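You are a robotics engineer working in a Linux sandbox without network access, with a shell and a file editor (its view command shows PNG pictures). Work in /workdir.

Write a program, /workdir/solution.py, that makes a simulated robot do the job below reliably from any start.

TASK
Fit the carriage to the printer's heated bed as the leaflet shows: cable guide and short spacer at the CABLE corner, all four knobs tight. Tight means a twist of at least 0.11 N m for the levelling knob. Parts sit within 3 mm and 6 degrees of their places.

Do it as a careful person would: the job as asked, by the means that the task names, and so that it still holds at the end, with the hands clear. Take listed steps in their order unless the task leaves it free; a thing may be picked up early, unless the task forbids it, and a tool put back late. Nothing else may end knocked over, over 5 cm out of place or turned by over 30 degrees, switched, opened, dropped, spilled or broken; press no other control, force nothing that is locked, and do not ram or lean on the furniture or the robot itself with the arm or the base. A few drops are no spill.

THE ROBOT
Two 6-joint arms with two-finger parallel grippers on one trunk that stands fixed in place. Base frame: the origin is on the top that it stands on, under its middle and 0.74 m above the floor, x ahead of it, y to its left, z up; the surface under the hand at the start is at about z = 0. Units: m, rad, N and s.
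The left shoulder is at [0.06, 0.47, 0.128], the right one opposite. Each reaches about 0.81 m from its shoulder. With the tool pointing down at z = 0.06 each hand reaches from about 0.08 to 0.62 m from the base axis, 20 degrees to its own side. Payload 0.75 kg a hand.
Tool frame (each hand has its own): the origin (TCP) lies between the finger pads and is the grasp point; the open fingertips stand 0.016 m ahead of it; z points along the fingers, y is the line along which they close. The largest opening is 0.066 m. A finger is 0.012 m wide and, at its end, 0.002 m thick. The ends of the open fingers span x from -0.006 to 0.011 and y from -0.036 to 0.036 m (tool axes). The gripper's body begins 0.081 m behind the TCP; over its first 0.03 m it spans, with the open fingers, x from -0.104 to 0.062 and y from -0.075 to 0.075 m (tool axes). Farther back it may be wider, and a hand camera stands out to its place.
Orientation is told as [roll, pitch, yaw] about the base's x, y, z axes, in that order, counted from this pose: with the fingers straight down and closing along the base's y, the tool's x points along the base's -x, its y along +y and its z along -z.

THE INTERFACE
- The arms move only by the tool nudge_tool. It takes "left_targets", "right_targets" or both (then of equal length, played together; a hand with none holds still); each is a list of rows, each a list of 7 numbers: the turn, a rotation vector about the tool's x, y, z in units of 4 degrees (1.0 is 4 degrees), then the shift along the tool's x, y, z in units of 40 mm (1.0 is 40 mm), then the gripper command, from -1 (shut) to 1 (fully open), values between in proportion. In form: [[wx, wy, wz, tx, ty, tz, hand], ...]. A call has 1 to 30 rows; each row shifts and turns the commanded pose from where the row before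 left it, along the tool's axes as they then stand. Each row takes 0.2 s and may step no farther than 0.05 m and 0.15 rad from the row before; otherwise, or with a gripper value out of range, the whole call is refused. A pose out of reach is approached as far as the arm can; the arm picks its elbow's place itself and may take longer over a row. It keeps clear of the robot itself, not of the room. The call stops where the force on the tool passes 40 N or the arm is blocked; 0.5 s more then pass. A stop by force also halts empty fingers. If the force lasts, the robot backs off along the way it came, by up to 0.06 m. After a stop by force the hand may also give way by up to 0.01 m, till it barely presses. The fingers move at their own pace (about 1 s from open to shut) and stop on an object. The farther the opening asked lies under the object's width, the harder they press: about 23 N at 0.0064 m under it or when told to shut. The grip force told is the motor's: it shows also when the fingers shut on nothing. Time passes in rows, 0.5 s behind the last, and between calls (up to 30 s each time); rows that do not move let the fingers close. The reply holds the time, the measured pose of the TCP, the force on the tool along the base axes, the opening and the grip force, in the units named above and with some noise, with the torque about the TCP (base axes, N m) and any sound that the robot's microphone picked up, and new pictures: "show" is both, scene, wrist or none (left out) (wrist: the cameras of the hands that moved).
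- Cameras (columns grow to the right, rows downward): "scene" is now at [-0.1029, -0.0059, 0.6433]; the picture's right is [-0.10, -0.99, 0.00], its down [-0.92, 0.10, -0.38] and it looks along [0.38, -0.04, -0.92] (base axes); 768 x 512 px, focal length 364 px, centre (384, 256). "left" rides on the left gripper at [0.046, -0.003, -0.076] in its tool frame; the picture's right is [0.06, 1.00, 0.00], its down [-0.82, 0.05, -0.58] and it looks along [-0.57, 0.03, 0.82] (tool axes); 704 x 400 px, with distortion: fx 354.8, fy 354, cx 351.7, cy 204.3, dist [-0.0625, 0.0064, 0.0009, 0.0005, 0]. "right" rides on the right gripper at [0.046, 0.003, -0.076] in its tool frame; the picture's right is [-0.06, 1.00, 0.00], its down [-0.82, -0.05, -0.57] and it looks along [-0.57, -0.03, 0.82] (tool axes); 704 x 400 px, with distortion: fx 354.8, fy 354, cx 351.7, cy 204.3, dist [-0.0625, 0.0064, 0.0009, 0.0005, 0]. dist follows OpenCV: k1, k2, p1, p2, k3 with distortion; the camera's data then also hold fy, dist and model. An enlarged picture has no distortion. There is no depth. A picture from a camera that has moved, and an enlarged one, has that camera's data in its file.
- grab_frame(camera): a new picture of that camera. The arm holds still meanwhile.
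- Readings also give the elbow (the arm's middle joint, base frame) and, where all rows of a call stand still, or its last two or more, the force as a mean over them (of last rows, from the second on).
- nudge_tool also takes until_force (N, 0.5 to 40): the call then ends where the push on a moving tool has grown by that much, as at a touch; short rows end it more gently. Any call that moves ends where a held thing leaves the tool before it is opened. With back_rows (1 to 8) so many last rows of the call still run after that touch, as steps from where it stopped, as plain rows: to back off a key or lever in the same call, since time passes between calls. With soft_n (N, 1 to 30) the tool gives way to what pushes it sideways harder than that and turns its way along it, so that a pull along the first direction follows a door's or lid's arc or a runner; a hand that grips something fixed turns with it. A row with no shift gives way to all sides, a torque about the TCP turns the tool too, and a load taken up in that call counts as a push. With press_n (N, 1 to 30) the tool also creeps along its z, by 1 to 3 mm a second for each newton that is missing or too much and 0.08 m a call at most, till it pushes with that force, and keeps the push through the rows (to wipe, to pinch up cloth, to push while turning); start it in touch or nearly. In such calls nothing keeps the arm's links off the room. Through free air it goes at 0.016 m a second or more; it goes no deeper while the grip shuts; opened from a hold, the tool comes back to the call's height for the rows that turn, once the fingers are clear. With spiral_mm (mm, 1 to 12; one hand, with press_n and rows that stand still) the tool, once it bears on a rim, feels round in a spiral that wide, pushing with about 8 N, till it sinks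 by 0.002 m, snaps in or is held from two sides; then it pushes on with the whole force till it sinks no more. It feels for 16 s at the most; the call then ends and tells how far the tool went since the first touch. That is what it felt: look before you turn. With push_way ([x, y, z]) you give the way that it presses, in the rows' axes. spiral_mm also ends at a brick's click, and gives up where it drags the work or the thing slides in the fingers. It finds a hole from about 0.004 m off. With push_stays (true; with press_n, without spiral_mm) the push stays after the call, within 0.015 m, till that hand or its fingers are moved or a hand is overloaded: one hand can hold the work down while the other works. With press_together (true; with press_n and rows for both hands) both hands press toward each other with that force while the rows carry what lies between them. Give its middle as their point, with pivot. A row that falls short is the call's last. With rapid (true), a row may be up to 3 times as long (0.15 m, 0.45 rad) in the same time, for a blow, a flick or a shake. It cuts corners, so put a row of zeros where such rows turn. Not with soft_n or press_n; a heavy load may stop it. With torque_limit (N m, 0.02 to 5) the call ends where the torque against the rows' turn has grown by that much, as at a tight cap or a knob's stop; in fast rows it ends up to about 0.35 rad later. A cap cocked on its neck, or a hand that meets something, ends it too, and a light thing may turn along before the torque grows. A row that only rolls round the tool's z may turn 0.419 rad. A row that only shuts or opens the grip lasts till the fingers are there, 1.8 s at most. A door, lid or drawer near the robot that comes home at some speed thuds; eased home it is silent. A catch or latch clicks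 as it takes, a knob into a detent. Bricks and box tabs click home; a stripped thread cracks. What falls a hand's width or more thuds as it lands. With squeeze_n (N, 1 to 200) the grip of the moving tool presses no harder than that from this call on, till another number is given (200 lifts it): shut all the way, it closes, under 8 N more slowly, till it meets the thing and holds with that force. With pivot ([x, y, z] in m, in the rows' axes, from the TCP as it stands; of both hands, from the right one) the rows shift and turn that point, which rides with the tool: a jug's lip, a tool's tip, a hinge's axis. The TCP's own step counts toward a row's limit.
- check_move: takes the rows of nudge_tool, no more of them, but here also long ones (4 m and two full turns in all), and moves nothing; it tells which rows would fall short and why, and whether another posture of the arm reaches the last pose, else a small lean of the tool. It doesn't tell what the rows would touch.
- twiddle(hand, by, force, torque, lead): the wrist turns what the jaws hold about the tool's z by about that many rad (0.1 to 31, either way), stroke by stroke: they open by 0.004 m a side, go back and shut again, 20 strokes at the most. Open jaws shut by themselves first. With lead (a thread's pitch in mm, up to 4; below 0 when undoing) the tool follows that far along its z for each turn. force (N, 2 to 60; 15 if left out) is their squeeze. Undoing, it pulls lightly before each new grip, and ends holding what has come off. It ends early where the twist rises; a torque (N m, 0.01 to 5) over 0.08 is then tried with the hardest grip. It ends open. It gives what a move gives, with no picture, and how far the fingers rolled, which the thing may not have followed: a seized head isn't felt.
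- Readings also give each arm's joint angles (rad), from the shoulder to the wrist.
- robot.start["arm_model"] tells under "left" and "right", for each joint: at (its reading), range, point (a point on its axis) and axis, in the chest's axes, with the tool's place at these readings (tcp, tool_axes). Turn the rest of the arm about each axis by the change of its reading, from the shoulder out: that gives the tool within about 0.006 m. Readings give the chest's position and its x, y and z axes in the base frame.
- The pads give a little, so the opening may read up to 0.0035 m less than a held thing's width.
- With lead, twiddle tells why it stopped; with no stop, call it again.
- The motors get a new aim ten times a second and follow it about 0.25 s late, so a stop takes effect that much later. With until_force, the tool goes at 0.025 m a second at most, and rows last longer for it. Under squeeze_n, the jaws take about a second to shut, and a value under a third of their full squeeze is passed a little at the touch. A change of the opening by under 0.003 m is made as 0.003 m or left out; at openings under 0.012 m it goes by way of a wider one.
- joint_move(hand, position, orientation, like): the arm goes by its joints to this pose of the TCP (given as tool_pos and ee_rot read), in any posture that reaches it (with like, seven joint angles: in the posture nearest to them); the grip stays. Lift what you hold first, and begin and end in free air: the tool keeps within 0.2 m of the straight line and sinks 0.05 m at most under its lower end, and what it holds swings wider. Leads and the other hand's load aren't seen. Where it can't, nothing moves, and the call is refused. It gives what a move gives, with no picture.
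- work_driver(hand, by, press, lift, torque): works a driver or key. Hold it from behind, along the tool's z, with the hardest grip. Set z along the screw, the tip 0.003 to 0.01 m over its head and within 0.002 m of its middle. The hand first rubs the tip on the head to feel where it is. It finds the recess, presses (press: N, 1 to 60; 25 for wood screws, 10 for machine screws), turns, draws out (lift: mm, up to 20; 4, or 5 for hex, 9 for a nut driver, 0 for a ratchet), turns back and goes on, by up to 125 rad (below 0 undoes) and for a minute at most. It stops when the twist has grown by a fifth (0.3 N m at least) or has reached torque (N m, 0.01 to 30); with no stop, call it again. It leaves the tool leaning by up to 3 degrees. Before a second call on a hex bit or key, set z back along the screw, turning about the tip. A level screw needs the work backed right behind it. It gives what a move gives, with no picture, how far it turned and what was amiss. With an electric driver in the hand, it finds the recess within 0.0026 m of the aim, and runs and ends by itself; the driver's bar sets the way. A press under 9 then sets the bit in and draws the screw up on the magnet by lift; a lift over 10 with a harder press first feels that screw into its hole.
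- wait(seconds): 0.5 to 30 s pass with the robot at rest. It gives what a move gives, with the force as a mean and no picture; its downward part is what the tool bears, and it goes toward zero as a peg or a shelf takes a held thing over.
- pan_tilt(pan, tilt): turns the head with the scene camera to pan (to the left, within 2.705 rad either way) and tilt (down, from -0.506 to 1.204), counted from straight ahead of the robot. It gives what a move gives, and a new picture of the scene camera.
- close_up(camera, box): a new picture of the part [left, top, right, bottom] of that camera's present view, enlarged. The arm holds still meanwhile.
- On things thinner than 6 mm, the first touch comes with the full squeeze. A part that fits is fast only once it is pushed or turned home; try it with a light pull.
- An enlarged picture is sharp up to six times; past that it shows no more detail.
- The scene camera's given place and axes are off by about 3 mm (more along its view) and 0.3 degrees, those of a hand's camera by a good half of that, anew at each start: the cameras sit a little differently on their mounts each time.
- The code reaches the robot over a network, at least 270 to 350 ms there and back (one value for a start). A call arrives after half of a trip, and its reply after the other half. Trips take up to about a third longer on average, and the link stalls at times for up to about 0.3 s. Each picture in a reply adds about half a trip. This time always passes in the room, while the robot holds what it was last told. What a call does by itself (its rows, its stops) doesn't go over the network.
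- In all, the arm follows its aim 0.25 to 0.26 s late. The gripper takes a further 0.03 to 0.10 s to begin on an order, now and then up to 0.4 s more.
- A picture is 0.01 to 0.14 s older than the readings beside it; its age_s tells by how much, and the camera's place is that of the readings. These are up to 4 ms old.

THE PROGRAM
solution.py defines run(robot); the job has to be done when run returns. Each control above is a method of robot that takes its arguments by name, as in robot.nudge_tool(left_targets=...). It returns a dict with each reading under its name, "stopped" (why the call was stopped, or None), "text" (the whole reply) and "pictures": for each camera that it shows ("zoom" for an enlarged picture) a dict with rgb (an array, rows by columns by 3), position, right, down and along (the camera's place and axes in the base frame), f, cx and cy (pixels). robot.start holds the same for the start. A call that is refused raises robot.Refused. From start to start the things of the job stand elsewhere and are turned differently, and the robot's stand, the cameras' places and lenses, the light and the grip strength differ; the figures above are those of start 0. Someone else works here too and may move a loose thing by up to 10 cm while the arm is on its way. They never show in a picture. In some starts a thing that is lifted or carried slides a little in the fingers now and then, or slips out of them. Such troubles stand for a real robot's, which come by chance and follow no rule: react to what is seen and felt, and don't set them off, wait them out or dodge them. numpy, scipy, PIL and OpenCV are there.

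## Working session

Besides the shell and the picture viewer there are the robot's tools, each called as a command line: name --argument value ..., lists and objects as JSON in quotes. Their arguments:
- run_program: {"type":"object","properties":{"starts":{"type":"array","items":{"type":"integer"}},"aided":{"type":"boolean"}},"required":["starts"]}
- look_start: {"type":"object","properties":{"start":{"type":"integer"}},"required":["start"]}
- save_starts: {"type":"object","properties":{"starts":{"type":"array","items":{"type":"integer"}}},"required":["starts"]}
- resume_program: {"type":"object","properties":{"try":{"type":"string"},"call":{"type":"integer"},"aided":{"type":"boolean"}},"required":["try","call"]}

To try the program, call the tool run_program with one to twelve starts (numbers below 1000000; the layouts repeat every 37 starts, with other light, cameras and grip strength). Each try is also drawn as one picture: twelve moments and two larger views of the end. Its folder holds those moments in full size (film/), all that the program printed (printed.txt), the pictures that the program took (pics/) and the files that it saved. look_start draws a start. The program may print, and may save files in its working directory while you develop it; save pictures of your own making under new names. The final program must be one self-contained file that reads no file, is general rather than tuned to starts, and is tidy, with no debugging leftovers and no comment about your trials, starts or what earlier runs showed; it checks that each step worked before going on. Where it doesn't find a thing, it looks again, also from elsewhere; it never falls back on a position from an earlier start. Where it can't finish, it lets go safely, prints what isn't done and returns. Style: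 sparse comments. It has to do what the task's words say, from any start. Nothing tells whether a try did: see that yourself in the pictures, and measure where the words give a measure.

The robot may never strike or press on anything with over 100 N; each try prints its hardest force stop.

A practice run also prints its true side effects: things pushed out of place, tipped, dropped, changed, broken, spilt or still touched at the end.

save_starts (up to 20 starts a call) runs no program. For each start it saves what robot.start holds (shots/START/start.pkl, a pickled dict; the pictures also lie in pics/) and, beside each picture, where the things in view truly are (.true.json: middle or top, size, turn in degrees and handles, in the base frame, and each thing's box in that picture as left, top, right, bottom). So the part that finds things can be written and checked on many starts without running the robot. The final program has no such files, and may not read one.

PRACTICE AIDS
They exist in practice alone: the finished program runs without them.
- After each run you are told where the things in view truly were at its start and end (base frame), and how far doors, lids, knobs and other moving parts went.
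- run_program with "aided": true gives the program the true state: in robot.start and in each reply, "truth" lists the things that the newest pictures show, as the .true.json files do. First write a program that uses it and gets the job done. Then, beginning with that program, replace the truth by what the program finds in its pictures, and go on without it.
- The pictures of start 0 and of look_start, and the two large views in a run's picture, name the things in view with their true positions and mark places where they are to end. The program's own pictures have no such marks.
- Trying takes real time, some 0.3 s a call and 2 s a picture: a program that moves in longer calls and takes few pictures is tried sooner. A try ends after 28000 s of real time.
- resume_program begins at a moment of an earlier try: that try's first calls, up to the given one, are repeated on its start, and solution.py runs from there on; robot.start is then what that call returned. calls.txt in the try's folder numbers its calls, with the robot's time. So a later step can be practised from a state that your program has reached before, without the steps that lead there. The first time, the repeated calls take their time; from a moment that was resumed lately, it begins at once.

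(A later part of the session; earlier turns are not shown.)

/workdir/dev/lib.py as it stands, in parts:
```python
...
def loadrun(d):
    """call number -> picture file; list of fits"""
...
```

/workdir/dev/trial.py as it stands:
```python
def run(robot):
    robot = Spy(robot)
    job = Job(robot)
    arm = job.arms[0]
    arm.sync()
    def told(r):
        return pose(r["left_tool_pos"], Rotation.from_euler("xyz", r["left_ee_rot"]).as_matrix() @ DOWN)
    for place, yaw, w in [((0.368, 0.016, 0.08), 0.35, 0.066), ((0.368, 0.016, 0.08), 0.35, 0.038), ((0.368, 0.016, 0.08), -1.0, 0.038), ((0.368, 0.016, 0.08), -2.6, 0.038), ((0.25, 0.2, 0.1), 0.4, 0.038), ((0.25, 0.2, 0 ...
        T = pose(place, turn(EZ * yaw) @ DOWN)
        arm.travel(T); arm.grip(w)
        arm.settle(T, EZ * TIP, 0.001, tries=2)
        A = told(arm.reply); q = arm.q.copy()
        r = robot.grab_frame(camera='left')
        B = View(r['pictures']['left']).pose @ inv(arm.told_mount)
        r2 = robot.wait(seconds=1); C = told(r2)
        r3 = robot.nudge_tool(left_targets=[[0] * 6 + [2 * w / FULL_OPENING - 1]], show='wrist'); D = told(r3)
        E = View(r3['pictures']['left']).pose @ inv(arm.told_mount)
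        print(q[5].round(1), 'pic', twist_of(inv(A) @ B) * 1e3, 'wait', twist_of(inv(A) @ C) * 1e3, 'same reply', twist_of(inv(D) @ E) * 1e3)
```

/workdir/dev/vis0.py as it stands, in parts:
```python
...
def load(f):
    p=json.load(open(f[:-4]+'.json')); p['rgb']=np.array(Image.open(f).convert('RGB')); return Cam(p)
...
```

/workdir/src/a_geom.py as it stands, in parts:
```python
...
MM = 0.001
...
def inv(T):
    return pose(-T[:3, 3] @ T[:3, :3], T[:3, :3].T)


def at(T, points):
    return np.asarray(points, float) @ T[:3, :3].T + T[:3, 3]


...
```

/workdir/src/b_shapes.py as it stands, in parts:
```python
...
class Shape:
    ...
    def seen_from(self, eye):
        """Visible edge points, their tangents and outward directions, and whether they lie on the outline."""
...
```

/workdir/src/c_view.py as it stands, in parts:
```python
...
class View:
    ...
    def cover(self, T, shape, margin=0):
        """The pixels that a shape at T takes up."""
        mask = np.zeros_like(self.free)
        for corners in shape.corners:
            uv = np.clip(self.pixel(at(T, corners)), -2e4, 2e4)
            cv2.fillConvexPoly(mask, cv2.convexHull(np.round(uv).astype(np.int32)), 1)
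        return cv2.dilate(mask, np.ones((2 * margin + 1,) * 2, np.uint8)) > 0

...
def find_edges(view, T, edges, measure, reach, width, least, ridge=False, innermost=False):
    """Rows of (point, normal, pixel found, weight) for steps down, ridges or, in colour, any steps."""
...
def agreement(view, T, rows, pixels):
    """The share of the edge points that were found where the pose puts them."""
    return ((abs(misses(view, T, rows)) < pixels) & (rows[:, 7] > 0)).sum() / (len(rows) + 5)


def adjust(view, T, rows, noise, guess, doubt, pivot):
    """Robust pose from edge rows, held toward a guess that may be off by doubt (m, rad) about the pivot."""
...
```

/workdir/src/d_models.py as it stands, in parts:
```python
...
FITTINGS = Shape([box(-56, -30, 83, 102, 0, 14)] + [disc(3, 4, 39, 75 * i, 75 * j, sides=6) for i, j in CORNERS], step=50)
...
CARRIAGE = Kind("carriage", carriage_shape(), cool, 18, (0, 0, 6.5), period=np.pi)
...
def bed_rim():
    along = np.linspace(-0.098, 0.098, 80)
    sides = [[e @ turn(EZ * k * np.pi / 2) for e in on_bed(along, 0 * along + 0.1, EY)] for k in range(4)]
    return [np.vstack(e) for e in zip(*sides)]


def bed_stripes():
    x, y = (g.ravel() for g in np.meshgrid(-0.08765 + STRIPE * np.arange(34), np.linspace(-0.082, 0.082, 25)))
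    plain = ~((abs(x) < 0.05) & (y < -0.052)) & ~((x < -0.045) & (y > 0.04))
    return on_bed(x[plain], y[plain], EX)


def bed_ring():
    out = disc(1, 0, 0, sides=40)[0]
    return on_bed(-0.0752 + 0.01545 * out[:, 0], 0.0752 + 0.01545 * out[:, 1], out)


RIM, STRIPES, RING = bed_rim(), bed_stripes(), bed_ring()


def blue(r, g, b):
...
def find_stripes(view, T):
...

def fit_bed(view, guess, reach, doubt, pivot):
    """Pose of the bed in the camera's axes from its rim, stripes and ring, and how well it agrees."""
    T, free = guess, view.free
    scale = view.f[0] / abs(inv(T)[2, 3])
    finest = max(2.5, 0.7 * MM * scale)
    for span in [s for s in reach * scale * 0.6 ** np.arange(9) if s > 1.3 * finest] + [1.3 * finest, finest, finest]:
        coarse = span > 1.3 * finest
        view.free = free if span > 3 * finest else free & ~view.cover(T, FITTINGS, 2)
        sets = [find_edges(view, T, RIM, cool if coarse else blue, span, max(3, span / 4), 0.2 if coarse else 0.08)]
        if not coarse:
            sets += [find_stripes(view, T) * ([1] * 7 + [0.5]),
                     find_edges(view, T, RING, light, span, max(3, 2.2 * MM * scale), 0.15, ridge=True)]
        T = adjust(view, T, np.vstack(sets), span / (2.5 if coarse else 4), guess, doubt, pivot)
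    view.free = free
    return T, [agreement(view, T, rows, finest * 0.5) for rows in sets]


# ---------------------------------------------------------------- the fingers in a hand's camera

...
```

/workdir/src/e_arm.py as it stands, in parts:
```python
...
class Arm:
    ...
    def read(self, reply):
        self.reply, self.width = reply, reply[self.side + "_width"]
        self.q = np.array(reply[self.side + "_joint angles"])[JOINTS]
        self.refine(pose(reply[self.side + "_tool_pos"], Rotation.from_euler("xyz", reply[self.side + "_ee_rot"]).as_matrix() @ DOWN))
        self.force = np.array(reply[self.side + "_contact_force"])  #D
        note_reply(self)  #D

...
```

```bash
cd /workdir; cat src/g_job.py
```

```text
# ---------------------------------------------------------------- the job

STEPS = ([(GUIDE, SCREWS[0] + EZ * BED_TOP), (SHORT, SCREWS[0] + EZ * 0.008)]
         + [(LONG, screw + EZ * BED_TOP) for screw in SCREWS[1:]] + [(CARRIAGE, EZ * 0.022)]
         + [(KNOB, SCREWS[k] + EZ * 0.031) for k in (0, 2, 3, 1)])
KNOB_SEAT = 0.025
TILES = [(0.22, 0.28), (0.04, 0.27), (0.25, 0.0), (0.25, -0.27), (0.4, 0.35), (0.2, 0.5), (0.03, -0.1)]
LOOKOUTS = [(0.22, 0.25, 0), (0.22, 0.2, 1.6), (0.25, 0.05, 0), (0.3, 0.42, -1.2), (0.2, 0.2, 2.8)]  # x, y and yaw inward
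RELAYS = [(0, 0), (0.04, 0), (-0.04, 0), (0, 0.04), (0, -0.04), (0.073, 0), (-0.073, 0), (0.01, 0.078), (0, -0.078)]
EASY_REACH = 0.56


def grips(kind, leans):
    """Ways to hold a part, as its pose in the tool's axes."""
    tip = np.array([0 if kind is KNOB else 0.003, 0, TIP])
    for yaw in (np.pi / 2, -np.pi / 2) if kind.period else np.arange(18) * np.pi / 9:
        for lean in leans:
            R = turn(EY * lean) @ DOWN @ turn(EZ * yaw)
            yield pose(tip - R @ kind.grip, R)


def lean_of(held):
    return angle(held[:3, 2], -EZ)


def seats(kind, place):
    """The poses in which a part may sit at a place."""
    step = kind.period or np.pi / 12
    return [pose(place, turn(EZ * yaw)) for yaw in np.arange(0, 2 * np.pi - 0.01, step)]


def clamped(kind, held):
    """The pose that a part takes when the fingers close on it."""
    R = held[:3, :3]
    across = R[:, 0] * np.sign(R[1, 0]) if kind.period else unit(EY - R[:, 2] * R[1, 2])
    R = swing(across, EY) @ R
    return pose(at(held, kind.grip) * [1, 0, 1] - R @ kind.grip, R)


def cheapest(options):
    return min(options, key=lambda option: option[0])


class Job:
    def __init__(self, robot):
        self.robot, self.room = robot, Room()
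        self.arms = [Arm(robot, side, self.room) for side in ("left", "right")]
        self.scene = self.bed = None
        self.fitted = []  # kind and pose in the bed's axes
        self.loose = []  # kind and pose in the base frame
        self.ghosts = []  # the same for things that a closer look did not bear out
        self.slack = False  # whether the last knob is still to be tightened

    def on_bed(self, bed):
        return [(kind, bed @ T) for kind, T in self.fitted]

    def take_turn(self, arm):
        for other in self.arms:
            if other is not arm:
                other.park()

    # ---- finding things

    def overview(self):
        for arm in self.arms:
            arm.park()
        self.scene = View(self.robot.pan_tilt(pan=0.0, tilt=1.15)["pictures"]["scene"])

    def zoom(self, place, span):
        point = at(inv(self.scene.pose), [*place[:2], 0])
        return View(close_up(self.robot, "scene", self.scene, point, span)["pictures"]["zoom"])

    def find_bed(self):
        _, rough = seek(table_map(self.scene, cool, BED_TOP), BED.corners, None, np.radians(np.arange(0, 90, 3)), 70)
        view = self.zoom(rough[:3, 3], 230)
        guesses = [rough @ pose(axes=turn(EZ * k * np.pi / 2)) for k in range(4)]
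        if self.fitted:
            guesses = [max(guesses, key=lambda T: T[:3, 0] @ self.bed[:3, 0])]
            view.hide(self.on_bed(guesses[0]))
        fits = [fit_bed(view, T, 0.012, (0.006, 0.02), T[:3, 3]) for T in inv(view.pose) @ guesses]
        T, agreed = max(fits, key=lambda fit: sum(fit[1]))
        note(f"bed {twist_of(view.pose @ T)} {np.array(agreed)}", 1)  #D
        if agreed[0] < 0.6 if self.fitted else sum(agreed) < 1.7:
            raise Trouble("the bed is not seen")
        self.bed = pose([*view.ground(view.pixel(at(T, EZ * BED_TOP)), BED_TOP)[:2], 0], turn(EZ * heading(view.pose @ T)))

    def views(self, kind):
        """Ever more pictures of the table, first from the head and then from the hands."""
        self.overview()
        for place in [seek_carriage(self.scene)[:2, 3]] if kind is CARRIAGE else TILES:
            yield self.zoom(place, 230 if kind is CARRIAGE else 330)
        for arm in self.arms:
            self.take_turn(arm)
            for x, y, yaw in LOOKOUTS:
                arm.travel(pose((x, y * arm.outward, 0.18), turn(-EZ * yaw * arm.outward) @ DOWN), 0.12)
                yield arm.look()

    def find_parts(self, view, kinds):
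        for kind in kinds:
            found = []
            for guesses in sightings(view, kind):
                place = kind.middle(guesses[0])
                known = [kind.middle(T) for k, T in self.loose + self.ghosts + self.on_bed(self.bed) if k is kind]
                if all(norm((place - other)[:2]) > 0.02 for other in known) and self.room.leaflet_gap(place[None] * [1, 1, 0]) > 0:
                    T, merit = identify(view, kind, guesses, 0.008 if kind is CARRIAGE else 0.006)
                    note(f"{kind.name} at {place} {merit:.2f}", 1)  #D
                    if merit > 0.6 and min(arm.distance(T) for arm in self.arms) < 0.66:
                        found.append((merit, T if kind is CARRIAGE else pose(place - kind.middle(T)) @ T))
            self.loose += [(kind, T) for _, T in sorted(found, key=lambda find: -find[0])]

    def find(self, kind):
        """Where a loose part of this kind lies."""
        views = self.views(kind)
        if all(k is not kind for k, _ in self.loose):
            self.loose = []
        while all(k is not kind for k, _ in self.loose):
            view = next(views, None)
            if view is None:
                self.ghosts = []
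                raise Trouble(f"no {kind.name} is seen")
            self.find_parts(view, [CARRIAGE] if kind is CARRIAGE else [GUIDE, SHORT, LONG, KNOB])
        return self.loose.pop([k for k, _ in self.loose].index(kind))[1]

    # ---- looking closely

    def calibrate(self, arm):
        """Finds the bias of the arm's joints from views of the bed."""
        self.take_turn(arm)
        outward = unit((self.bed[:3, 3] - arm.shoulder) * [1, 1, 0])
        samples, looks = np.random.default_rng(0).normal(size=(300, 6)) * SLACK, []

        def errors(x):
            bed = nudged(self.bed, [*x[6:8], 0, 0, 0, x[8]])
            misses = [twist_of(inv(bed @ tool) @ arm.chain(q + x[:6])[0]) / np.repeat([0.001, 0.004], 3) for q, tool in looks]
            return np.r_[np.ravel(misses), x[:6] / SLACK, x[6:] / [0.004, 0.004, 0.01]]

        for spin, height in [(0, 0.14), (1.4, 0.11), (-1.4, 0.11), (0.6, 0.16), (-0.6, 0.16), (0, 0.1)]:
            facing = turn(EZ * spin) @ outward
            place = self.bed[:3, 3] - 0.055 * facing + EZ * height
            place -= outward * max(0, arm.distance(pose(place)) - 0.52)
            arm.travel(pose(place, turn(EZ * np.arctan2(facing[1], facing[0])) @ DOWN), 0.11)
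            view = arm.look()
            guesses = [inv(arm.tool(arm.q + off * (0.3 if looks else 1)) @ arm.mount) @ self.bed for off in samples]
            guesses.sort(key=lambda T: -rim_contrast(view, T))
            T, agreed = max((fit_bed(view, T, 0.015, (0.01, 0.06), at(inv(arm.mount), -0.03 * EZ)) for T in guesses[:4]),
                            key=lambda fit: sum(fit[1]))
            note_view(view, "cal", bed=T)  #D
            if min(agreed[:2]) > 0.7:
                looks.append((arm.q, inv(arm.mount @ T)))
                found = least_squares(errors, np.r_[arm.bias, 0, 0, 0])
                note(f"cal {arm.side} {np.array(agreed)} bias {np.degrees(found.x[:6])} bed {found.x[6:] * 1e3} cost {found.cost:.1f}", 1)  #D
                if found.cost > 80:
                    break
                arm.bias = found.x[:6]
            if len(looks) == 3:
                arm.calibrated = True
                return
        arm.bias = np.zeros(6)
        raise Trouble(f"the {arm.side} hand does not see the bed where the head saw it")

    def sight_bed(self, arm):
        """Brings the pose of the bed up to date."""
        view = arm.look()
        view.hide(self.on_bed(self.bed) + ([(arm.kind, arm.tool() @ arm.held)] if arm.kind else []))
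        near = at(inv(self.bed), arm.tool()[:3, 3]) * [1, 1, 0]
        level = levelled(self.bed, near)
        guess = inv(view.pose) @ above(level, -level[2, 3])
        for reach, doubt in [(0.003, 0.002), (0.012, 0.008)]:
            T, agreed = fit_bed(view, guess, reach, (doubt, 0.008), at(guess, near))
            note(f"   sight bed {np.array(agreed)} moved {(at(inv(self.bed) @ view.pose @ T, near) - near) * 1e3} {np.degrees(turn_of((inv(self.bed) @ view.pose @ T)[:3, :3]))}", 1)  #D
            note_view(view, "bed", bed=T)  #D
            if agreed[0] > 0.7 or min(agreed[:2]) > 0.55:
                self.bed = view.pose @ T
                return
        raise Trouble("the bed is not where it was")

    def sight_held(self, arm):
        """Brings the pose of the part in the fingers up to date."""
        arm.check_load()
        kind = arm.kind
        view = arm.look(at(arm.held, kind.face.middle), 140 + 9000 * kind.shape.radius)
        T, agreed = fit_part(view, kind, inv(arm.mount) @ arm.held, 0.0015, (0.002, 0.015), tinted=False)
        if agreed < 0.6:
            others = [fit_part(view, kind, inv(arm.mount) @ pose((x, 0, z)) @ arm.held, 0.004, (0.005, 0.15), tinted)
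                      for x in (-0.003, 0.003) for z in (0, 0.004) for tinted in (True, False)]
            T, agreed = max(others + [(T, agreed + 0.1)], key=lambda fit: fit[1])
        note(f"   sight held {agreed:.2f} moved {(arm.mount @ T - arm.held)[:3, 3] * 1e3} {np.degrees(turn_of((arm.mount @ T @ inv(arm.held))[:3, :3]))} width {arm.width}", 1)  #D
        note_view(view, "held", part=(kind, T))  #D
        if agreed < 0.4:
            raise Trouble(f"the {kind.name} has shifted in the fingers")
        arm.held = arm.mount @ T

    def spot(self, arm, kind, T, doubt):
        """The pose of a part that lies within doubt of T, as the hand sees it."""
        middle = kind.middle(T)
        view = arm.look(at(inv(arm.tool()), middle), 200 + 6000 * (kind.shape.radius + doubt))
        found, merit = fit_part(view, kind, inv(view.pose) @ T, 0.003, (0.004, 0.1), tinted=False)
        found = view.pose @ found
        if doubt > 0.005 or merit < 0.6:
            places = [middle] + [place for place in blobs(view, kind) if norm(place - middle) < 0.03 and kind is not CARRIAGE]
            ways = [T[:3, :3]] + attitudes(kind) * (kind is KNOB)
            guesses = [guess for place in places for guess in lying_at(kind, place, ways)]
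            found, merit = identify(view, kind, guesses, 0.012 if kind is CARRIAGE else 0.006)
            if merit < 0.62:
                note_view(view, f"lost{merit:.2f}")  #D
                self.ghosts.append((kind, T))
                raise Trouble(f"the {kind.name} is not where it was seen")
        if not kind.period:
            found = pose(found[:3, 3], swing(T[:3, 2], found[:3, 2]) @ T[:3, :3])
        note(f"   spot {kind.name} {merit:.2f} {found[:3, 3] * 1e3} tilt {np.degrees(tilt(found)):.1f} moved {(kind.middle(found) - middle) * 1e3}", 1)  #D
        if tilt(found) < (0.2 if kind in (SHORT, LONG) else 0.05) and kind is not GUIDE:
            level = inv(view.pose) @ levelled(found, kind.face.middle)
            found = view.pose @ fit_part(view, kind, level, 0.001, (0.004, 0.3 if kind.period else 0.003), tinted=False)[0]
            found = levelled(found, kind.face.middle)
        note_view(view, "spot", part=(kind, inv(view.pose) @ found))  #D
        return found

    def sight_fitted(self, arm):
        """How far the last part stands off its seat, and whether it is seen there at all."""
        self.sight_bed(arm)
        kind, seat = self.fitted[-1]
        view = arm.look(kind.middle(inv(arm.tool()) @ self.bed @ seat), 200 + 6000 * kind.shape.radius)
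        T, agreed = fit_part(view, kind, inv(view.pose) @ self.bed @ seat, 0.003, (0.004, 0.03), tinted=False)
        off = twist_of(inv(self.bed @ seat) @ view.pose @ T)
        note(f"placed {kind.name} {agreed:.2f} off {off[:3] * 1e3} {np.degrees(off[3:])}", 1)  #D
        note_view(view, "placed", part=(kind, T))  #D
        return off, agreed > 0.45

    # ---- choosing how to hold things

    def strain(self, arm, tool, opening, others):
        """What speaks against a pose of the hand; infinite where it won't do."""
        q = arm.solve(tool)
        gap = -1 if q is None else min(arm.gap(q), at(tool, HAND)[:, 2].min() - 0.015)
        if gap < 0.006:
            return np.inf
        points = at(tool, fingers(opening))
        things = [(kind.shape, T) for kind, T in others + self.on_bed(self.bed)] + [(FITTINGS, self.bed)]
        room = min(shape.distance(at(inv(T), points)).min() for shape, T in things)
        return (max(0, 0.03 - gap) * 100 + max(0, 0.008 - room) * 300 + max(0, 0.011 - points[:, 2].min()) * 100
                + max(0, abs(q[5]) - 2.5) * 3 + abs(q[5]) * 0.05 + max(0, 0.85 - q[2]) * 8)

    def best_seat(self, arm, kind, held, place):
        def cost(seat):
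            diagonal = abs(unit(place * [1, 1, 0]) @ (seat @ inv(held))[:3, 0])
            return self.strain(arm, self.bed @ seat @ inv(held), kind.width + 0.008, []) + 1 - diagonal

        return cheapest((cost(seat), seat) for seat in seats(kind, place))

    def best_grip(self, arm, kind, T, place=None):
        """The best way to take a part, if place is given one in which it can also be fitted there."""
        def cost(held):
            strain = self.strain(arm, T @ inv(held), kind.width + 0.018, self.loose) + 6 * lean_of(held)
            return strain + self.best_seat(arm, kind, held, place)[0] if kind.period and place is not None else strain

        leans = (0,) if kind is KNOB and place is not None else (0, 0.3, -0.3, 0.55, -0.55)
        return cheapest((cost(held), held, arm) for held in grips(kind, leans))

    # ---- moving things

    def embrace(self, arm, kind, T, held, doubt):
        """Brings the open fingers round a part; returns its pose."""
        self.take_turn(arm)
        near = at(held, kind.shape.hull)
        clear = near[abs(near[:, 0]) < 0.023, 2].min() - TIP - 0.006
        if doubt > 0.005:
            arm.travel(T @ inv(held) @ pose((0.012, 0, clear - 0.03)))
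            arm.grip(FULL_OPENING)
            T = self.spot(arm, kind, T, doubt)
        arm.travel(T @ inv(held) @ pose((0, 0, clear - 0.012)), 0.06)
        arm.grip(kind.width + 0.018)
        for _ in range(4):
            arm.settle(T @ inv(held) @ pose((0, 0, clear)), EZ * TIP, 0.0012)
            T = self.spot(arm, kind, T, 0.003)
            miss = at(inv(arm.tool()) @ T, kind.grip) - at(held, kind.grip)
            note(f"   pick miss {miss * 1e3}", 1)  #D
            if abs(miss[0]) < 0.0014 and abs(miss[1]) < 0.0025:
                break
        if arm.slide(arm.tool()[:3, 2] * miss[2], 0.004) > 0.0055:
            raise Trouble(f"the fingers don't get round the {kind.name}")
        return T

    def pick(self, arm, kind, T, held, doubt):
        T = self.embrace(arm, kind, T, held, doubt)
        arm.grip(0)
        arm.kind, arm.held, arm.source = kind, clamped(kind, inv(arm.tool()) @ T), T
        note(f"   gripped {arm.width} held {at(arm.held, kind.grip) * 1e3} tilt {np.degrees(tilt(arm.held @ pose(axes=DOWN))):.1f}", 1)  #D
        arm.check_load()
        arm.shift(EZ * 0.03)
        self.sight_held(arm)

    def let_go(self, arm, play):
        arm.grip(arm.kind.width + play)
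        arm.kind = arm.held = None
        arm.shift(EZ * (0.074 - arm.tool()[2, 3]), 0.004)
        arm.grip(FULL_OPENING)

    def set_down(self, arm, T):
        """Sets the held part down at T; returns where it stands."""
        arm.travel(above(T, 0.03) @ inv(arm.held))
        arm.check_load()
        arm.settle(above(T, 0.008) @ inv(arm.held), arm.held[:3, 3], 0.002)
        arm.slide(-EZ * ((arm.tool() @ arm.held)[2, 3] - T[2, 3] + 0.002), 0.002)
        T = arm.tool() @ arm.held
        self.let_go(arm, 0.016)
        return T

    def rest(self, arm, taker, place):
        """A free spot on the bed for the held part, from which the taker can bring it to its place."""
        kind, options = arm.kind, [(np.inf, None)]
        things = [(FITTINGS, np.eye(4))] + [(k.shape, T) for k, T in self.fitted + [(k, inv(self.bed) @ T) for k, T in self.loose]]
        for x, y in RELAYS * (kind is not CARRIAGE):
            cost, seat = self.best_seat(arm, kind, arm.held, np.array([x, y, BED_TOP - kind.shape.hull[:, 2].min()]))
            if cost < np.inf and all(shape.distance(at(inv(T) @ seat, kind.shape.hull)).min() > 0.003 for shape, T in things):
                options.append((cost + self.best_grip(taker, kind, self.bed @ seat, place)[0], seat))
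        note(f"  rest {cheapest(options)[0]:.2f}", 1)  #D
        return cheapest(options)[1]

    def relay(self, arm, taker, place):
        seat = self.rest(arm, taker, place)
        if seat is None:
            raise Trouble(f"there is no room to hand over the {arm.kind.name}")
        arm.travel(above(self.bed @ seat, 0.05) @ inv(arm.held))
        self.sight_held(arm)
        self.sight_bed(arm)
        return self.set_down(arm, self.bed @ seat)

    def line_up(self, arm, hover, tolerance):
        """Brings the held part to a pose in the bed's axes; returns what is left of the way."""
        twist = 0.02 / (1 + 30 * arm.kind.shape.radius) if arm.kind.period else 0.1
        for attempt in range(5):
            self.sight_held(arm)
            self.sight_bed(arm)
            miss = twist_of(inv(hover) @ inv(self.bed) @ arm.tool() @ arm.held)
            note(f"   line up {attempt} miss {miss[:3] * 1e3} {np.degrees(miss[3:])}", 1)  #D
            if attempt and norm(miss[:2]) < tolerance * 1.3 and abs(miss[5]) < twist * 1.3 or attempt == 4:
                return miss
            arm.settle(self.bed @ hover @ inv(arm.held), arm.held[:3, 3], tolerance, twist)

    def insert(self, arm, place):
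        """Lowers the held part onto its screw, or the carriage onto all four, and lets go of it."""
        kind = arm.kind
        cost, seat = self.best_seat(arm, kind, arm.held, place)
        if cost == np.inf:
            raise Trouble(f"the {kind.name} can't be fitted as it is held")
        hover = above(seat, SCREW_TIP + 0.005 - place[2])
        arm.travel(above(self.bed @ hover, 0.012) @ inv(arm.held))
        for _ in range(5):
            miss = self.line_up(arm, hover, 0.0007)
            short = arm.slide(-self.bed[:3, 2] * (miss[2] + (0.012 if kind is KNOB else 0.013)))
            note(f"  entry short {short * 1e3:.1f} at {twist_of(inv(seat) @ inv(self.bed) @ arm.tool() @ arm.held) * 1e3}", 1)  #D
            if short < 0.0035:
                break
            arm.shift(EZ * 0.015)
        else:
            raise Trouble(f"the {kind.name} does not go on")
        if kind is not KNOB:
            short = arm.slide(-self.bed[:3, 2] * ((inv(self.bed) @ arm.tool() @ arm.held)[2, 3] - place[2]), 0.008)
            note(f"  seated {kind.name} short {short * 1e3:.1f} in tool {(at(inv(arm.tool()) @ self.bed, place) - arm.held[:3, 3]) * 1e3}", 1)  #D
        self.let_go(arm, 0.008)
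        self.fitted.append((kind, seat))
        self.slack = kind is KNOB
        off, seen = self.sight_fitted(arm)
        if not seen or norm(off[:2]) > 0.004 or off[2] > 0.004:
            self.fitted.pop()
            self.slack = False
            raise Trouble(f"the {kind.name} does not sit in its place")

    def fit(self, kind, place):
        T, doubt = self.find(kind), 0.02
        goal = pose(at(self.bed, place))
        taker = min(self.arms, key=lambda arm: arm.distance(goal))
        for _ in range(3):
            cost, held, arm = cheapest(self.best_grip(arm, kind, T, place) for arm in self.arms
                                       if arm is taker or arm.distance(goal) < EASY_REACH)
            direct = cost < 5
            if not direct:
                cost, held, arm = cheapest(self.best_grip(arm, kind, T) for arm in self.arms)
            note(f" {kind.name} by {arm.side} cost {cost:.2f} direct {direct}", 1)  #D
            if cost == np.inf:
                self.ghosts.append((kind, T))
                raise Trouble(f"the {kind.name} is out of reach")
            self.pick(arm, kind, T, held, doubt)
            if direct:
                return self.insert(arm, place)
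            T, doubt = self.relay(arm, taker, place), 0.01
        raise Trouble(f"the {kind.name} can't be brought to its place")

    def tighten(self):
        return tighten_trial(self)  #D

    # ---- the whole

    def prepare(self):
        for arm in self.arms:
            arm.sync()
        self.overview()
        for arm in self.arms:
            arm.mount, agreed = fit_mount(View(self.robot.grab_frame(camera=arm.side)["pictures"][arm.side]), arm.mount)
            note(f"mount {agreed:.2f} {arm.mount[:3, 3]}", 1)  #D

    def survey(self):
        """Empties the hands and looks afresh at where things are."""
        for arm in self.arms:
            if not arm.kind and not arm.opening:
                arm.grip(min(arm.width + 0.012, FULL_OPENING))
        self.overview()
        self.room.leaflet = seek_leaflet(self.scene)
        self.find_bed()
        self.loose = []
        self.find_parts(self.zoom(TILES[0], 330), [GUIDE, SHORT, LONG, KNOB])
        for arm in self.arms:
            if arm.kind:
                kind, seat = arm.kind, self.rest(arm, arm, None)
                self.loose.insert(0, (kind, self.set_down(arm, arm.source if seat is None else self.bed @ seat)))

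    def advance(self):
        """Takes the next step."""
        for arm in self.arms[::-1]:
            if not arm.calibrated:
                return self.calibrate(arm)
        if self.slack:
            return self.tighten()
        self.fit(*STEPS[len(self.fitted)])

    def work(self):
        mishaps, unsure = 0, self.bed is None
        while mishaps < 6 and (self.slack or len(self.fitted) < len(STEPS)):
            try:
                if unsure:
                    self.survey()
                self.advance()
                mishaps, unsure = 0, False
                save_state(self, f"{len(self.fitted)} {self.slack}")  #D
            except (Trouble, self.robot.Refused) as trouble:
                note(f"TROUBLE {trouble}")  #D
                mishaps, unsure = mishaps + 1, True
```

```bash
cd /workdir; cat src/z_dev.py; echo ------; cat dev/trial_tight.py; echo -----; cat dev/build.py dev/lg.sh dev/lib.py; ls runs; ls ckpt | head -30; df -h /workdir | tail -1
```

```text
import os, pickle, time, io, traceback, hashlib
np.set_printoptions(precision=2, suppress=True, linewidth=250)
START = int(os.path.basename(os.getcwd()).split("start")[1].split("_")[0]) if "start" in os.path.basename(os.getcwd()) else -1
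DEV = dict(t=0, calls=0, last=None, shots=0)


def note(text, level=0):
    if level == 0:
        print(f"[{DEV['t']:.0f}] {text}")
    with open("log.txt", "a") as f:
        f.write(f"[{DEV['calls']} {DEV['t']:.0f}] {text}\n")


def note_reply(arm):
    r = arm.reply
    odd = [l for l in r['text'].splitlines() if not l.startswith(('time_s', 'left_', 'right_', 'chest', 'head pan', 'left joints allow', 'right joints allow', 'stops so far'))]
    if odd and hasattr(arm, "aim"):
        note("   TEXT " + " | ".join(odd)[:400], 1)
    if hasattr(arm, "aim"):
        with open("moves.txt", "a") as f:
            f.write(f"{DEV['calls']} {r['time_s']} {arm.side} p {arm.tool()[:3, 3] * 1e3} q {arm.q} lead {(arm.aim - arm.q) * 1e3} F {r[arm.side + '_contact_force']} M {r[arm.side + '_moment']} w {arm.width} {r['stopped'] or ''}\n")


def note_view(view, tag, bed=None, part=None):
    im = (255 * (view.rgb / 255) ** .75).astype(np.uint8)
    im[view.free == 0] = im[view.free == 0] * 0.85 + np.array([0, 30, 0])

    def dots(P, T, c):
        X = at(T, P)
        for u in view.pixel(X[(X[:, 2] > 0.02) & (norm(X[:, :2]) < 1.45 * X[:, 2])]):
            cv2.circle(im, tuple(np.round(np.clip(u, -1e4, 1e4) * 8).astype(int)), 9, c, -1, cv2.LINE_AA, 3)
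    if bed is not None:
        dots(RIM[0], bed, (255, 255, 0)); dots(RING[0], bed, (255, 0, 255))
        dots(np.array([s + EZ * z for s in SCREWS for z in np.arange(4, 39, 4.25) * MM]), bed, (255, 0, 0))
    if part is not None:
        p, t, o, ol = part[0].face.seen_from(inv(part[1])[:3, 3])
        dots(p[ol], part[1], (255, 255, 0)); dots(p[~ol], part[1], (255, 0, 255))
    os.makedirs("ov", exist_ok=True)
    cv2.imwrite(f"ov/{DEV['calls']:04d}_{tag}.jpg", im[..., ::-1], [cv2.IMWRITE_JPEG_QUALITY, 88])
    with open("fits.pkl", "ab") as f:
        pickle.dump((DEV['calls'], tag, view.pose, np.packbits(view.free), bed, part and (part[0].name, part[1])), f)


class Spy:
    def __init__(self, robot):
        self.real, self.start, self.Refused = robot, robot.start, robot.Refused

    def __getattr__(self, name):
        def call(**kw):
            r = getattr(self.real, name)(**kw)
            DEV['calls'] += 1
            if 'time_s' in r:
                DEV['t'] = r['time_s']
            DEV['last'] = r
            return r
        return call


def key_of(r):
    return hashlib.md5(repr((START, round(r['time_s']), np.round(r['left_joint angles'], 1).tolist(), np.round(r['right_joint angles'], 1).tolist())).encode()).hexdigest()[:10]


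def save_state(job, tag):
    job.robot.wait(seconds=0.5)
    names = {id(v): k for k, v in globals().items() if isinstance(v, (Kind, Shape, type)) and getattr(v, '__module__', None) == __name__}

    class P(pickle.Pickler):
        def persistent_id(self, o):
            return 'robot' if o is job.robot else names.get(id(o))
    for v in [job.scene] + [a.lens for a in job.arms]:
        v.layers = {}
    os.makedirs('/workdir/ckpt', exist_ok=True)
    with open(f"/workdir/ckpt/{START}_{DEV['t']:.1f}.pkl", 'wb') as f:
        P(f).dump((job, DEV['calls']))
    note(f"ckpt {tag} call {DEV['calls']}", 1)


def load_state(robot):
    import glob
    t = robot.start['time_s']
    f = min(glob.glob(f"/workdir/ckpt/{START}_*.pkl"), key=lambda f: abs(float(f.split('_')[-1][:-4]) - t))

    class U(pickle.Unpickler):
        def persistent_load(self, k):
            return robot if k == 'robot' else globals()[k]
    job, DEV['calls'] = U(open(f, 'rb')).load()
    DEV['t'] = t
    note(f"resumed {f} at {t}")
    return job


exec(open('/workdir/dev/trial.py').read())
------
def tighten_trial(job):
    try:
        tighten_exp(job)
    finally:
        for arm in job.arms:
            if 'sync' in arm.__dict__:
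                del arm.sync
                arm.grip(0.05, squeeze_n=200)
                arm.shift(EZ * 0.03, 0.004)
                arm.sync()


def tighten_exp(job):
    kind, seat = job.fitted[-1]
    T = job.bed @ seat
    arm = min(job.arms, key=lambda arm: arm.distance(T))
    variant = (START + len(job.fitted)) % 4
    held = next(grips(KNOB, [0]))
    q = arm.solve(T @ inv(held))
    first, last = arm.stroke(q)
    cw = np.sign(last - first)
    T = T @ pose(axes=turn(EZ * (heading(arm.tool(np.r_[q[:5], first]) @ held) - heading(T))))
    note(f"tighten {arm.side} variant {variant} stroke {first:.1f} {last:.1f}", 1)
    T = job.embrace(arm, KNOB, T, held, 0.008)
    real_sync, arm.sync = arm.sync, lambda: setattr(arm, 'aim', arm.q.copy())

    def show(tag):
        r = arm.reply
        tau = np.dot(r[arm.side + '_moment'], arm.chain(arm.q)[0][:3, 2])
        note(f"    {tag} tips {at(inv(job.bed) @ arm.tool(), EZ * TIP) * 1e3 - seat[:3, 3] * [1e3, 1e3, 0]} q6 {arm.q[5] * cw:.3f} lead {(arm.aim - arm.q)[5] * cw * 1e3:.0f} tau {tau:.3f} F {r[arm.side + '_contact_force']} w {arm.width} g {r[arm.side + '_grip_force']}", 1)
        return (arm.aim - arm.q)[5] * cw

    def see(tag):
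        job.sight_bed(arm)
        T2 = job.spot(arm, KNOB, T, 0.003)
        b = (inv(job.bed) @ T2)[:3, 3]
        truth = DEV['last'].get('truth') or []
        truth = [{k: v for k, v in t.items() if k not in ('name', 'size', 'box', 'foot_top_z')} for t in (truth['things'] if isinstance(truth, dict) else truth) if 'knob' in t['name'] and norm(np.array(t['centre'][:2]) - T2[:2, 3]) < 0.02]
        note(f"    {tag} knob z {b[2] * 1e3:.2f} in tool {(at(inv(arm.tool()) @ T2, KNOB.grip) - at(held, KNOB.grip)) * 1e3} bed yaw {np.degrees(heading(job.bed)):.2f} truth {str(truth)[:260]}", 1)
        return T2, b[2]

    def roll(to, step=None, **kw):
        n = int(abs(to - arm.aim[5]) / step) + 1 if step else 1
        return arm.play([np.r_[arm.aim[:5], a] for a in np.linspace(arm.aim[5], to, n + 1)[1:]], **kw)

    def creep(step, limit, count):
        for k in range(count):
            if (last - arm.aim[5]) * cw < step:
                arm.grip(0.05); roll(first); arm.grip(0)
            roll(arm.aim[5] + cw * step)
            if show('creep') > limit:
                return True

    squeeze = [200, 5, 10, 200][variant]
    done, extra = False, 0
    for k in range(26):
        T, z = see(f'stroke {k}')
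        job.fitted[-1] = kind, above(seat, z - seat[2, 3])
        miss = at(inv(arm.tool()) @ T, KNOB.grip) - at(held, KNOB.grip)
        if miss[2] > 0.003 or miss[2] < -0.001:
            arm.slide(arm.tool()[:3, 2] * (miss[2] - 0.001), 0.002)
        arm.grip(0, squeeze_n=squeeze)
        if squeeze < 20:
            arm.play([arm.aim] * 4)
        show('shut')
        if variant == 0:
            if not roll(last, torque_limit=0.1):
                show('stop'); roll(arm.aim[5] - cw * 0.8); show('backed')
                done = creep(0.06, 0.04, 40)
        elif variant == 1:
            roll(last)
            extra += z < 0.0258
            done = extra > 3
        elif variant == 2:
            done = not roll(last, 0.15 if z < 0.027 else None, torque_limit=0.15)
        elif z > 0.0268:
            roll(last)
        else:
            done = creep(0.25, 0.03, int(abs(last - first) / 0.25) - 1)
        show('end')
        arm.grip(0.05, squeeze_n=200)
        if done:
            break
        roll(first)
    see('done')
    arm.grip(0); creep(0.02, 0.03, 12); arm.grip(0.05)
    see('probed')
    job.slack = False


def run(robot):
    robot = Spy(robot)
    t0 = time.time()
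    try:
        if robot.start['time_s'] > 0:
            job = load_state(robot)
        else:
            job = Job(robot)
            job.prepare()
        job.work()
        for arm in job.arms:
            arm.park()
        note(f"fitted {len(job.fitted)} slack {job.slack}")
    except Exception:
        note(traceback.format_exc(), 1); note(' | '.join(traceback.format_exc().splitlines()[-4:])[-200:])
    note(f"real {time.time() - t0:.0f}")
-----
import glob,sys,re
final='final' in sys.argv
fs=sorted(glob.glob('/workdir/src/[a-y]_*.py'))+([] if final else ['/workdir/src/z_dev.py'])
s='\n'.join(open(f).read() for f in fs)
if final:
    s=''.join(l for l in s.splitlines(True) if not l.rstrip().endswith('#D'))
else:
    s=s.replace("exec(open('/workdir/dev/trial.py').read())",open('/workdir/dev/trial.py').read())
s=re.sub(r'\n{4,}','\n\n\n',s)
compile(s,'solution.py','exec')
open('/workdir/solution.py','w').write(s); print(len(s.splitlines()),'lines')
#!/bin/bash
# lg.sh run from_time to_time [pattern to drop]
awk -v a=$2 -v b=$3 '{t=$2; gsub(/\]/,"",t); if (t+0>=a && t+0<=b) print}' /workdir/runs/$1/log.txt | grep -v "TEXT\|detour\|${4:-settle\|ckpt}" | tr -s ' ' | cut -c1-${5:-170}
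import os
os.environ['OPENBLAS_NUM_THREADS']='1'
import sys,pickle,glob,json,time
exec(''.join(open(f).read() for f in sorted(glob.glob('/workdir/src/[a-y]_*.py'))))
from PIL import Image
np.set_printoptions(precision=3,suppress=True,linewidth=200)
def toolof(r,s): return pose(r[s+'_tool_pos'],Rotation.from_euler('xyz',r[s+'_ee_rot']).as_matrix()@DOWN)
def loadpic(f):
    p=json.load(open(f[:-4]+'.json')); p['rgb']=np.array(Image.open(f).convert('RGB')); return p
def dots(im,uv,c,r=9):
    for u in uv: cv2.circle(im,tuple(np.round(np.clip(u,-1e4,1e4)*8).astype(int)),r,c,-1,cv2.LINE_AA,3)
def overlay(view,T,shape,size=420):
    p,t,o,ol=shape.seen_from(inv(T)[:3,3]); uv=view.pixel(at(T,p))
    c=(uv.min(0)+uv.max(0))/2; h=np.ptp(uv,axis=0).max()*1.2; k=size/h
    M=np.array([[k,0,size/2-c[0]*k],[0,k,size/2-c[1]*k]])
    im=cv2.warpAffine((255*(view.rgb/255)**.75).astype(np.uint8),M,(size,size),flags=cv2.INTER_CUBIC)
    uv=uv@M[:,:2].T+M[:,2]; dots(im,uv[ol],(255,255,0)); dots(im,uv[~ol],(255,0,255))
    return im
def sheet(tiles,cols,f='/tmp/m1.png'):
    h=max(t.shape[0] for t in tiles); w=max(t.shape[1] for t in tiles)
    W=np.zeros((h*((len(tiles)+cols-1)//cols),w*cols,3),np.uint8)
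    for k,t in enumerate(tiles): W[k//cols*h:k//cols*h+t.shape[0],k%cols*w:k%cols*w+t.shape[1]]=t
    Image.fromarray(W).save(f)

def note(*a,**k): pass
def note_reply(*a,**k): pass
def note_view(*a,**k): pass

def loadrun(d):
    """call number -> picture file; list of fits"""
    d='/workdir/runs/'+d
    calls=[l.split() for l in open(d+'/calls.txt')]
    nums=[int(c[0]) for c in calls if c[-1] in('close_up','grab_frame','pan_tilt')]
    fs=sorted((f for f in glob.glob(d+'/pics/*.png') if not os.path.basename(f).startswith('000_')),key=lambda f:int(os.path.basename(f).split('_')[0]))
    pics=dict(zip(nums[::-1],fs[::-1])); fits=[]
    with open(d+'/fits.pkl','rb') as f:
        while True:
            try: fits.append(pickle.load(f))
            except EOFError: break
    return pics,fits
def viewof(pics,fit):
    v=View(loadpic(pics[fit[0]])); v.pose=fit[2]; v.free=np.unpackbits(fit[3])[:v.free.size].reshape(v.free.shape).copy(); return v
KINDS={k.name:k for k in(GUIDE,SHORT,LONG,CARRIAGE,KNOB)}
002_start0
003_start0
004_start0
004_start12
005_start0
005_start12
005_start17
005_start19
005_start3
005_start8
006_start0
006_start1
006_start11
006_start2
006_start7
006_start8
007_start0
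007_start1
007_start2
008_start0
009_start1
010_start1
011_start1
012_start0
012_start2
012_start3
012_start4
012_start5
012_start6
012_start7
012_start8
013_start6
014_start6
0_111.5.pkl
0_115.5.pkl
0_157.4.pkl
0_158.6.pkl
0_254.9.pkl
0_311.6.pkl
0_33.4.pkl
0_360.0.pkl
0_435.0.pkl
0_59.6.pkl
0_63.0.pkl
1_120.2.pkl
1_56.3.pkl
1_56.4.pkl
2_107.9.pkl
2_159.4.pkl
2_221.7.pkl
2_339.9.pkl
2_36.5.pkl
2_400.9.pkl
2_473.5.pkl
2_62.7.pkl
2_865.8.pkl
3_37.6.pkl
3_65.0.pkl
4_207.2.pkl
4_36.2.pkl
4_62.4.pkl
5_37.4.pkl
5_63.8.pkl
/dev/vda        252G  3.8G   78G   5% /
```

View /workdir/start0/pics/000_scene.png

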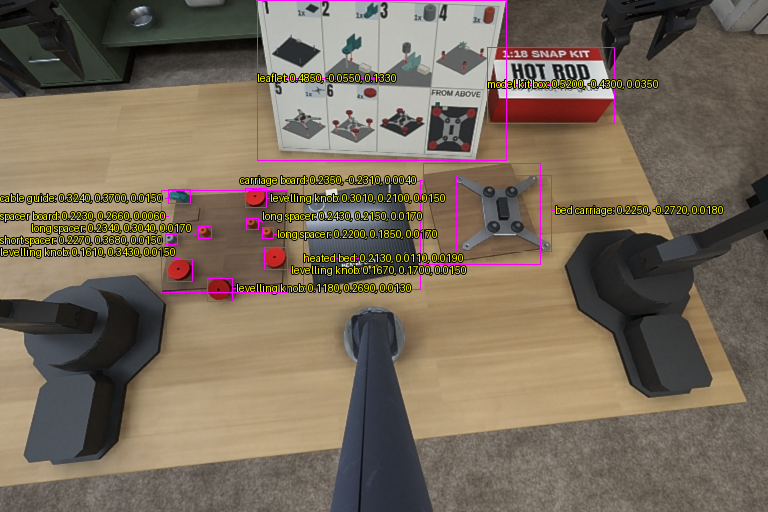

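```bash
cd /workdir; cp dev/trial_tight.py dev/trial.py; cp -r src /tmp/src_before
python3 - <<'E'
import re
p='/workdir/src/d_models.py'; s=open(p).read()
a=s.index('def fit_bed('); b=s.index('# ---------------------------------------------------------------- the fingers in a hand')
s=s[:a]+'''def fit_bed(view, guess, reach, doubt, pivot, load=()):
    """Pose of the bed with its load in the camera's axes, and how well the rim agrees in x and y, the stripes and the ring."""
    T, free = guess, view.free
    scale = view.f[0] / abs(inv(T)[2, 3])
    finest = max(2.5, 0.7 * MM * scale)
    for span in [s for s in reach * scale * 0.6 ** np.arange(9) if s > 1.3 * finest] + [1.3 * finest, finest, finest]:
        coarse, arms = span > 1.3 * finest, []
        view.free = free if span > 3 * finest else free & ~view.cover(T, FITTINGS, 2)
        for kind, seat in load[::-1]:
            if kind is CARRIAGE and not coarse:
                *edges, _ = kind.shape.seen_from(inv(T @ seat)[:3, 3])
                arms = [find_edges(view, T, [at(seat, edges[0]), *(e @ seat[:3, :3].T for e in edges[1:])], colour, span, 2.5, 0.05)]
            view.free = view.free & ~view.cover(T @ seat, kind.shape, 6)
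        sets = [find_edges(view, T, rim, cool if coarse else blue, span, max(3, span / 4), 0.2 if coarse else 0.08) for rim in RIMS]
        if not coarse:
            sets += [find_stripes(view, T) * ([1] * 7 + [0.5]),
                     find_edges(view, T, RING, light, span, max(3, 2.2 * MM * scale), 0.15, ridge=True)]
        T = adjust(view, T, np.vstack(sets + arms), span / (2.5 if coarse else 4), guess, doubt, pivot)
    view.free = free
    return T, np.array([agreement(view, T, rows, finest * 0.5) for rows in sets + arms])


'''+s[b:]
s=s.replace('''RIM, STRIPES, RING = bed_rim(), bed_stripes(), bed_ring()
''','''RIM, STRIPES, RING = bed_rim(), bed_stripes(), bed_ring()
RIMS = [[e[abs(RIM[2][:, k]) > 0.5] for e in RIM] for k in (0, 1)]
''')
open(p,'w').write(s)
E
cat > dev/b1.py <<'E'
exec(open('/workdir/dev/lib.py').read())
import re
# list the bed sightings of a run with the load at that time
def loads(run):
    out=[];fit=[]
    for l in open('/workdir/runs/'+run+'/log.txt'):
        m=re.match(r'\[(\d+) (\d+)\] ckpt (\d+)',l)
        if m: out.append((int(m[1]),int(m[3])))
    return out
for run in sys.argv[1:]:
    pics,fits=loadrun(run); L=loads(run)
    beds=[f for f in fits if f[1]=='bed']
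    print(run,len(beds),L)
E
python3 dev/b1.py 012_start{0,2,3,4,5,6,7,8}; grep -c . runs/012_start*/log.txt; grep -h "TROUBLE" runs/012_start{4,7}/log.txt | head -20
```

```text
012_start0 71 [(18, 0), (28, 0), (55, 1), (83, 2)]
012_start2 86 [(18, 0), (27, 0), (53, 1), (82, 2), (112, 3), (173, 4), (205, 5), (248, 6), (499, 7)]
012_start3 33 [(18, 0), (27, 0)]
012_start4 31 [(18, 0), (27, 0), (101, 1)]
012_start5 0 [(18, 0), (27, 0)]
012_start6 112 [(18, 0), (27, 0), (70, 1), (99, 2), (133, 3), (180, 4), (206, 5), (247, 6), (567, 7)]
012_start7 53 [(18, 0), (27, 0), (75, 1), (104, 2), (174, 3), (231, 4), (260, 5), (293, 6), (333, 7)]
012_start8 68 [(18, 0), (27, 0), (67, 1), (163, 2), (206, 3), (251, 4), (277, 5), (320, 6), (364, 7)]
runs/012_start0/log.txt:911
runs/012_start2/log.txt:1064
runs/012_start3/log.txt:612
runs/012_start4/log.txt:602
runs/012_start5/log.txt:229
runs/012_start6/log.txt:1159
runs/012_start7/log.txt:757
runs/012_start8/log.txt:778
[240 454] TROUBLE the short spacer does not go on
[255 497] TROUBLE the short spacer is not where it was seen
[281 554] TROUBLE the short spacer is not where it was seen
[308 616] TROUBLE the short spacer is not where it was seen
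[351 718] TROUBLE the short spacer is not where it was seen
[386 797] TROUBLE no short spacer is seen
[349 682] TROUBLE the bed is not where it was
[375 736] TROUBLE the bed is not where it was
[401 789] TROUBLE the bed is not where it was
[421 830] TROUBLE the bed is not where it was
[445 878] TROUBLE the bed is not where it was
[473 935] TROUBLE the bed is not where it was
```

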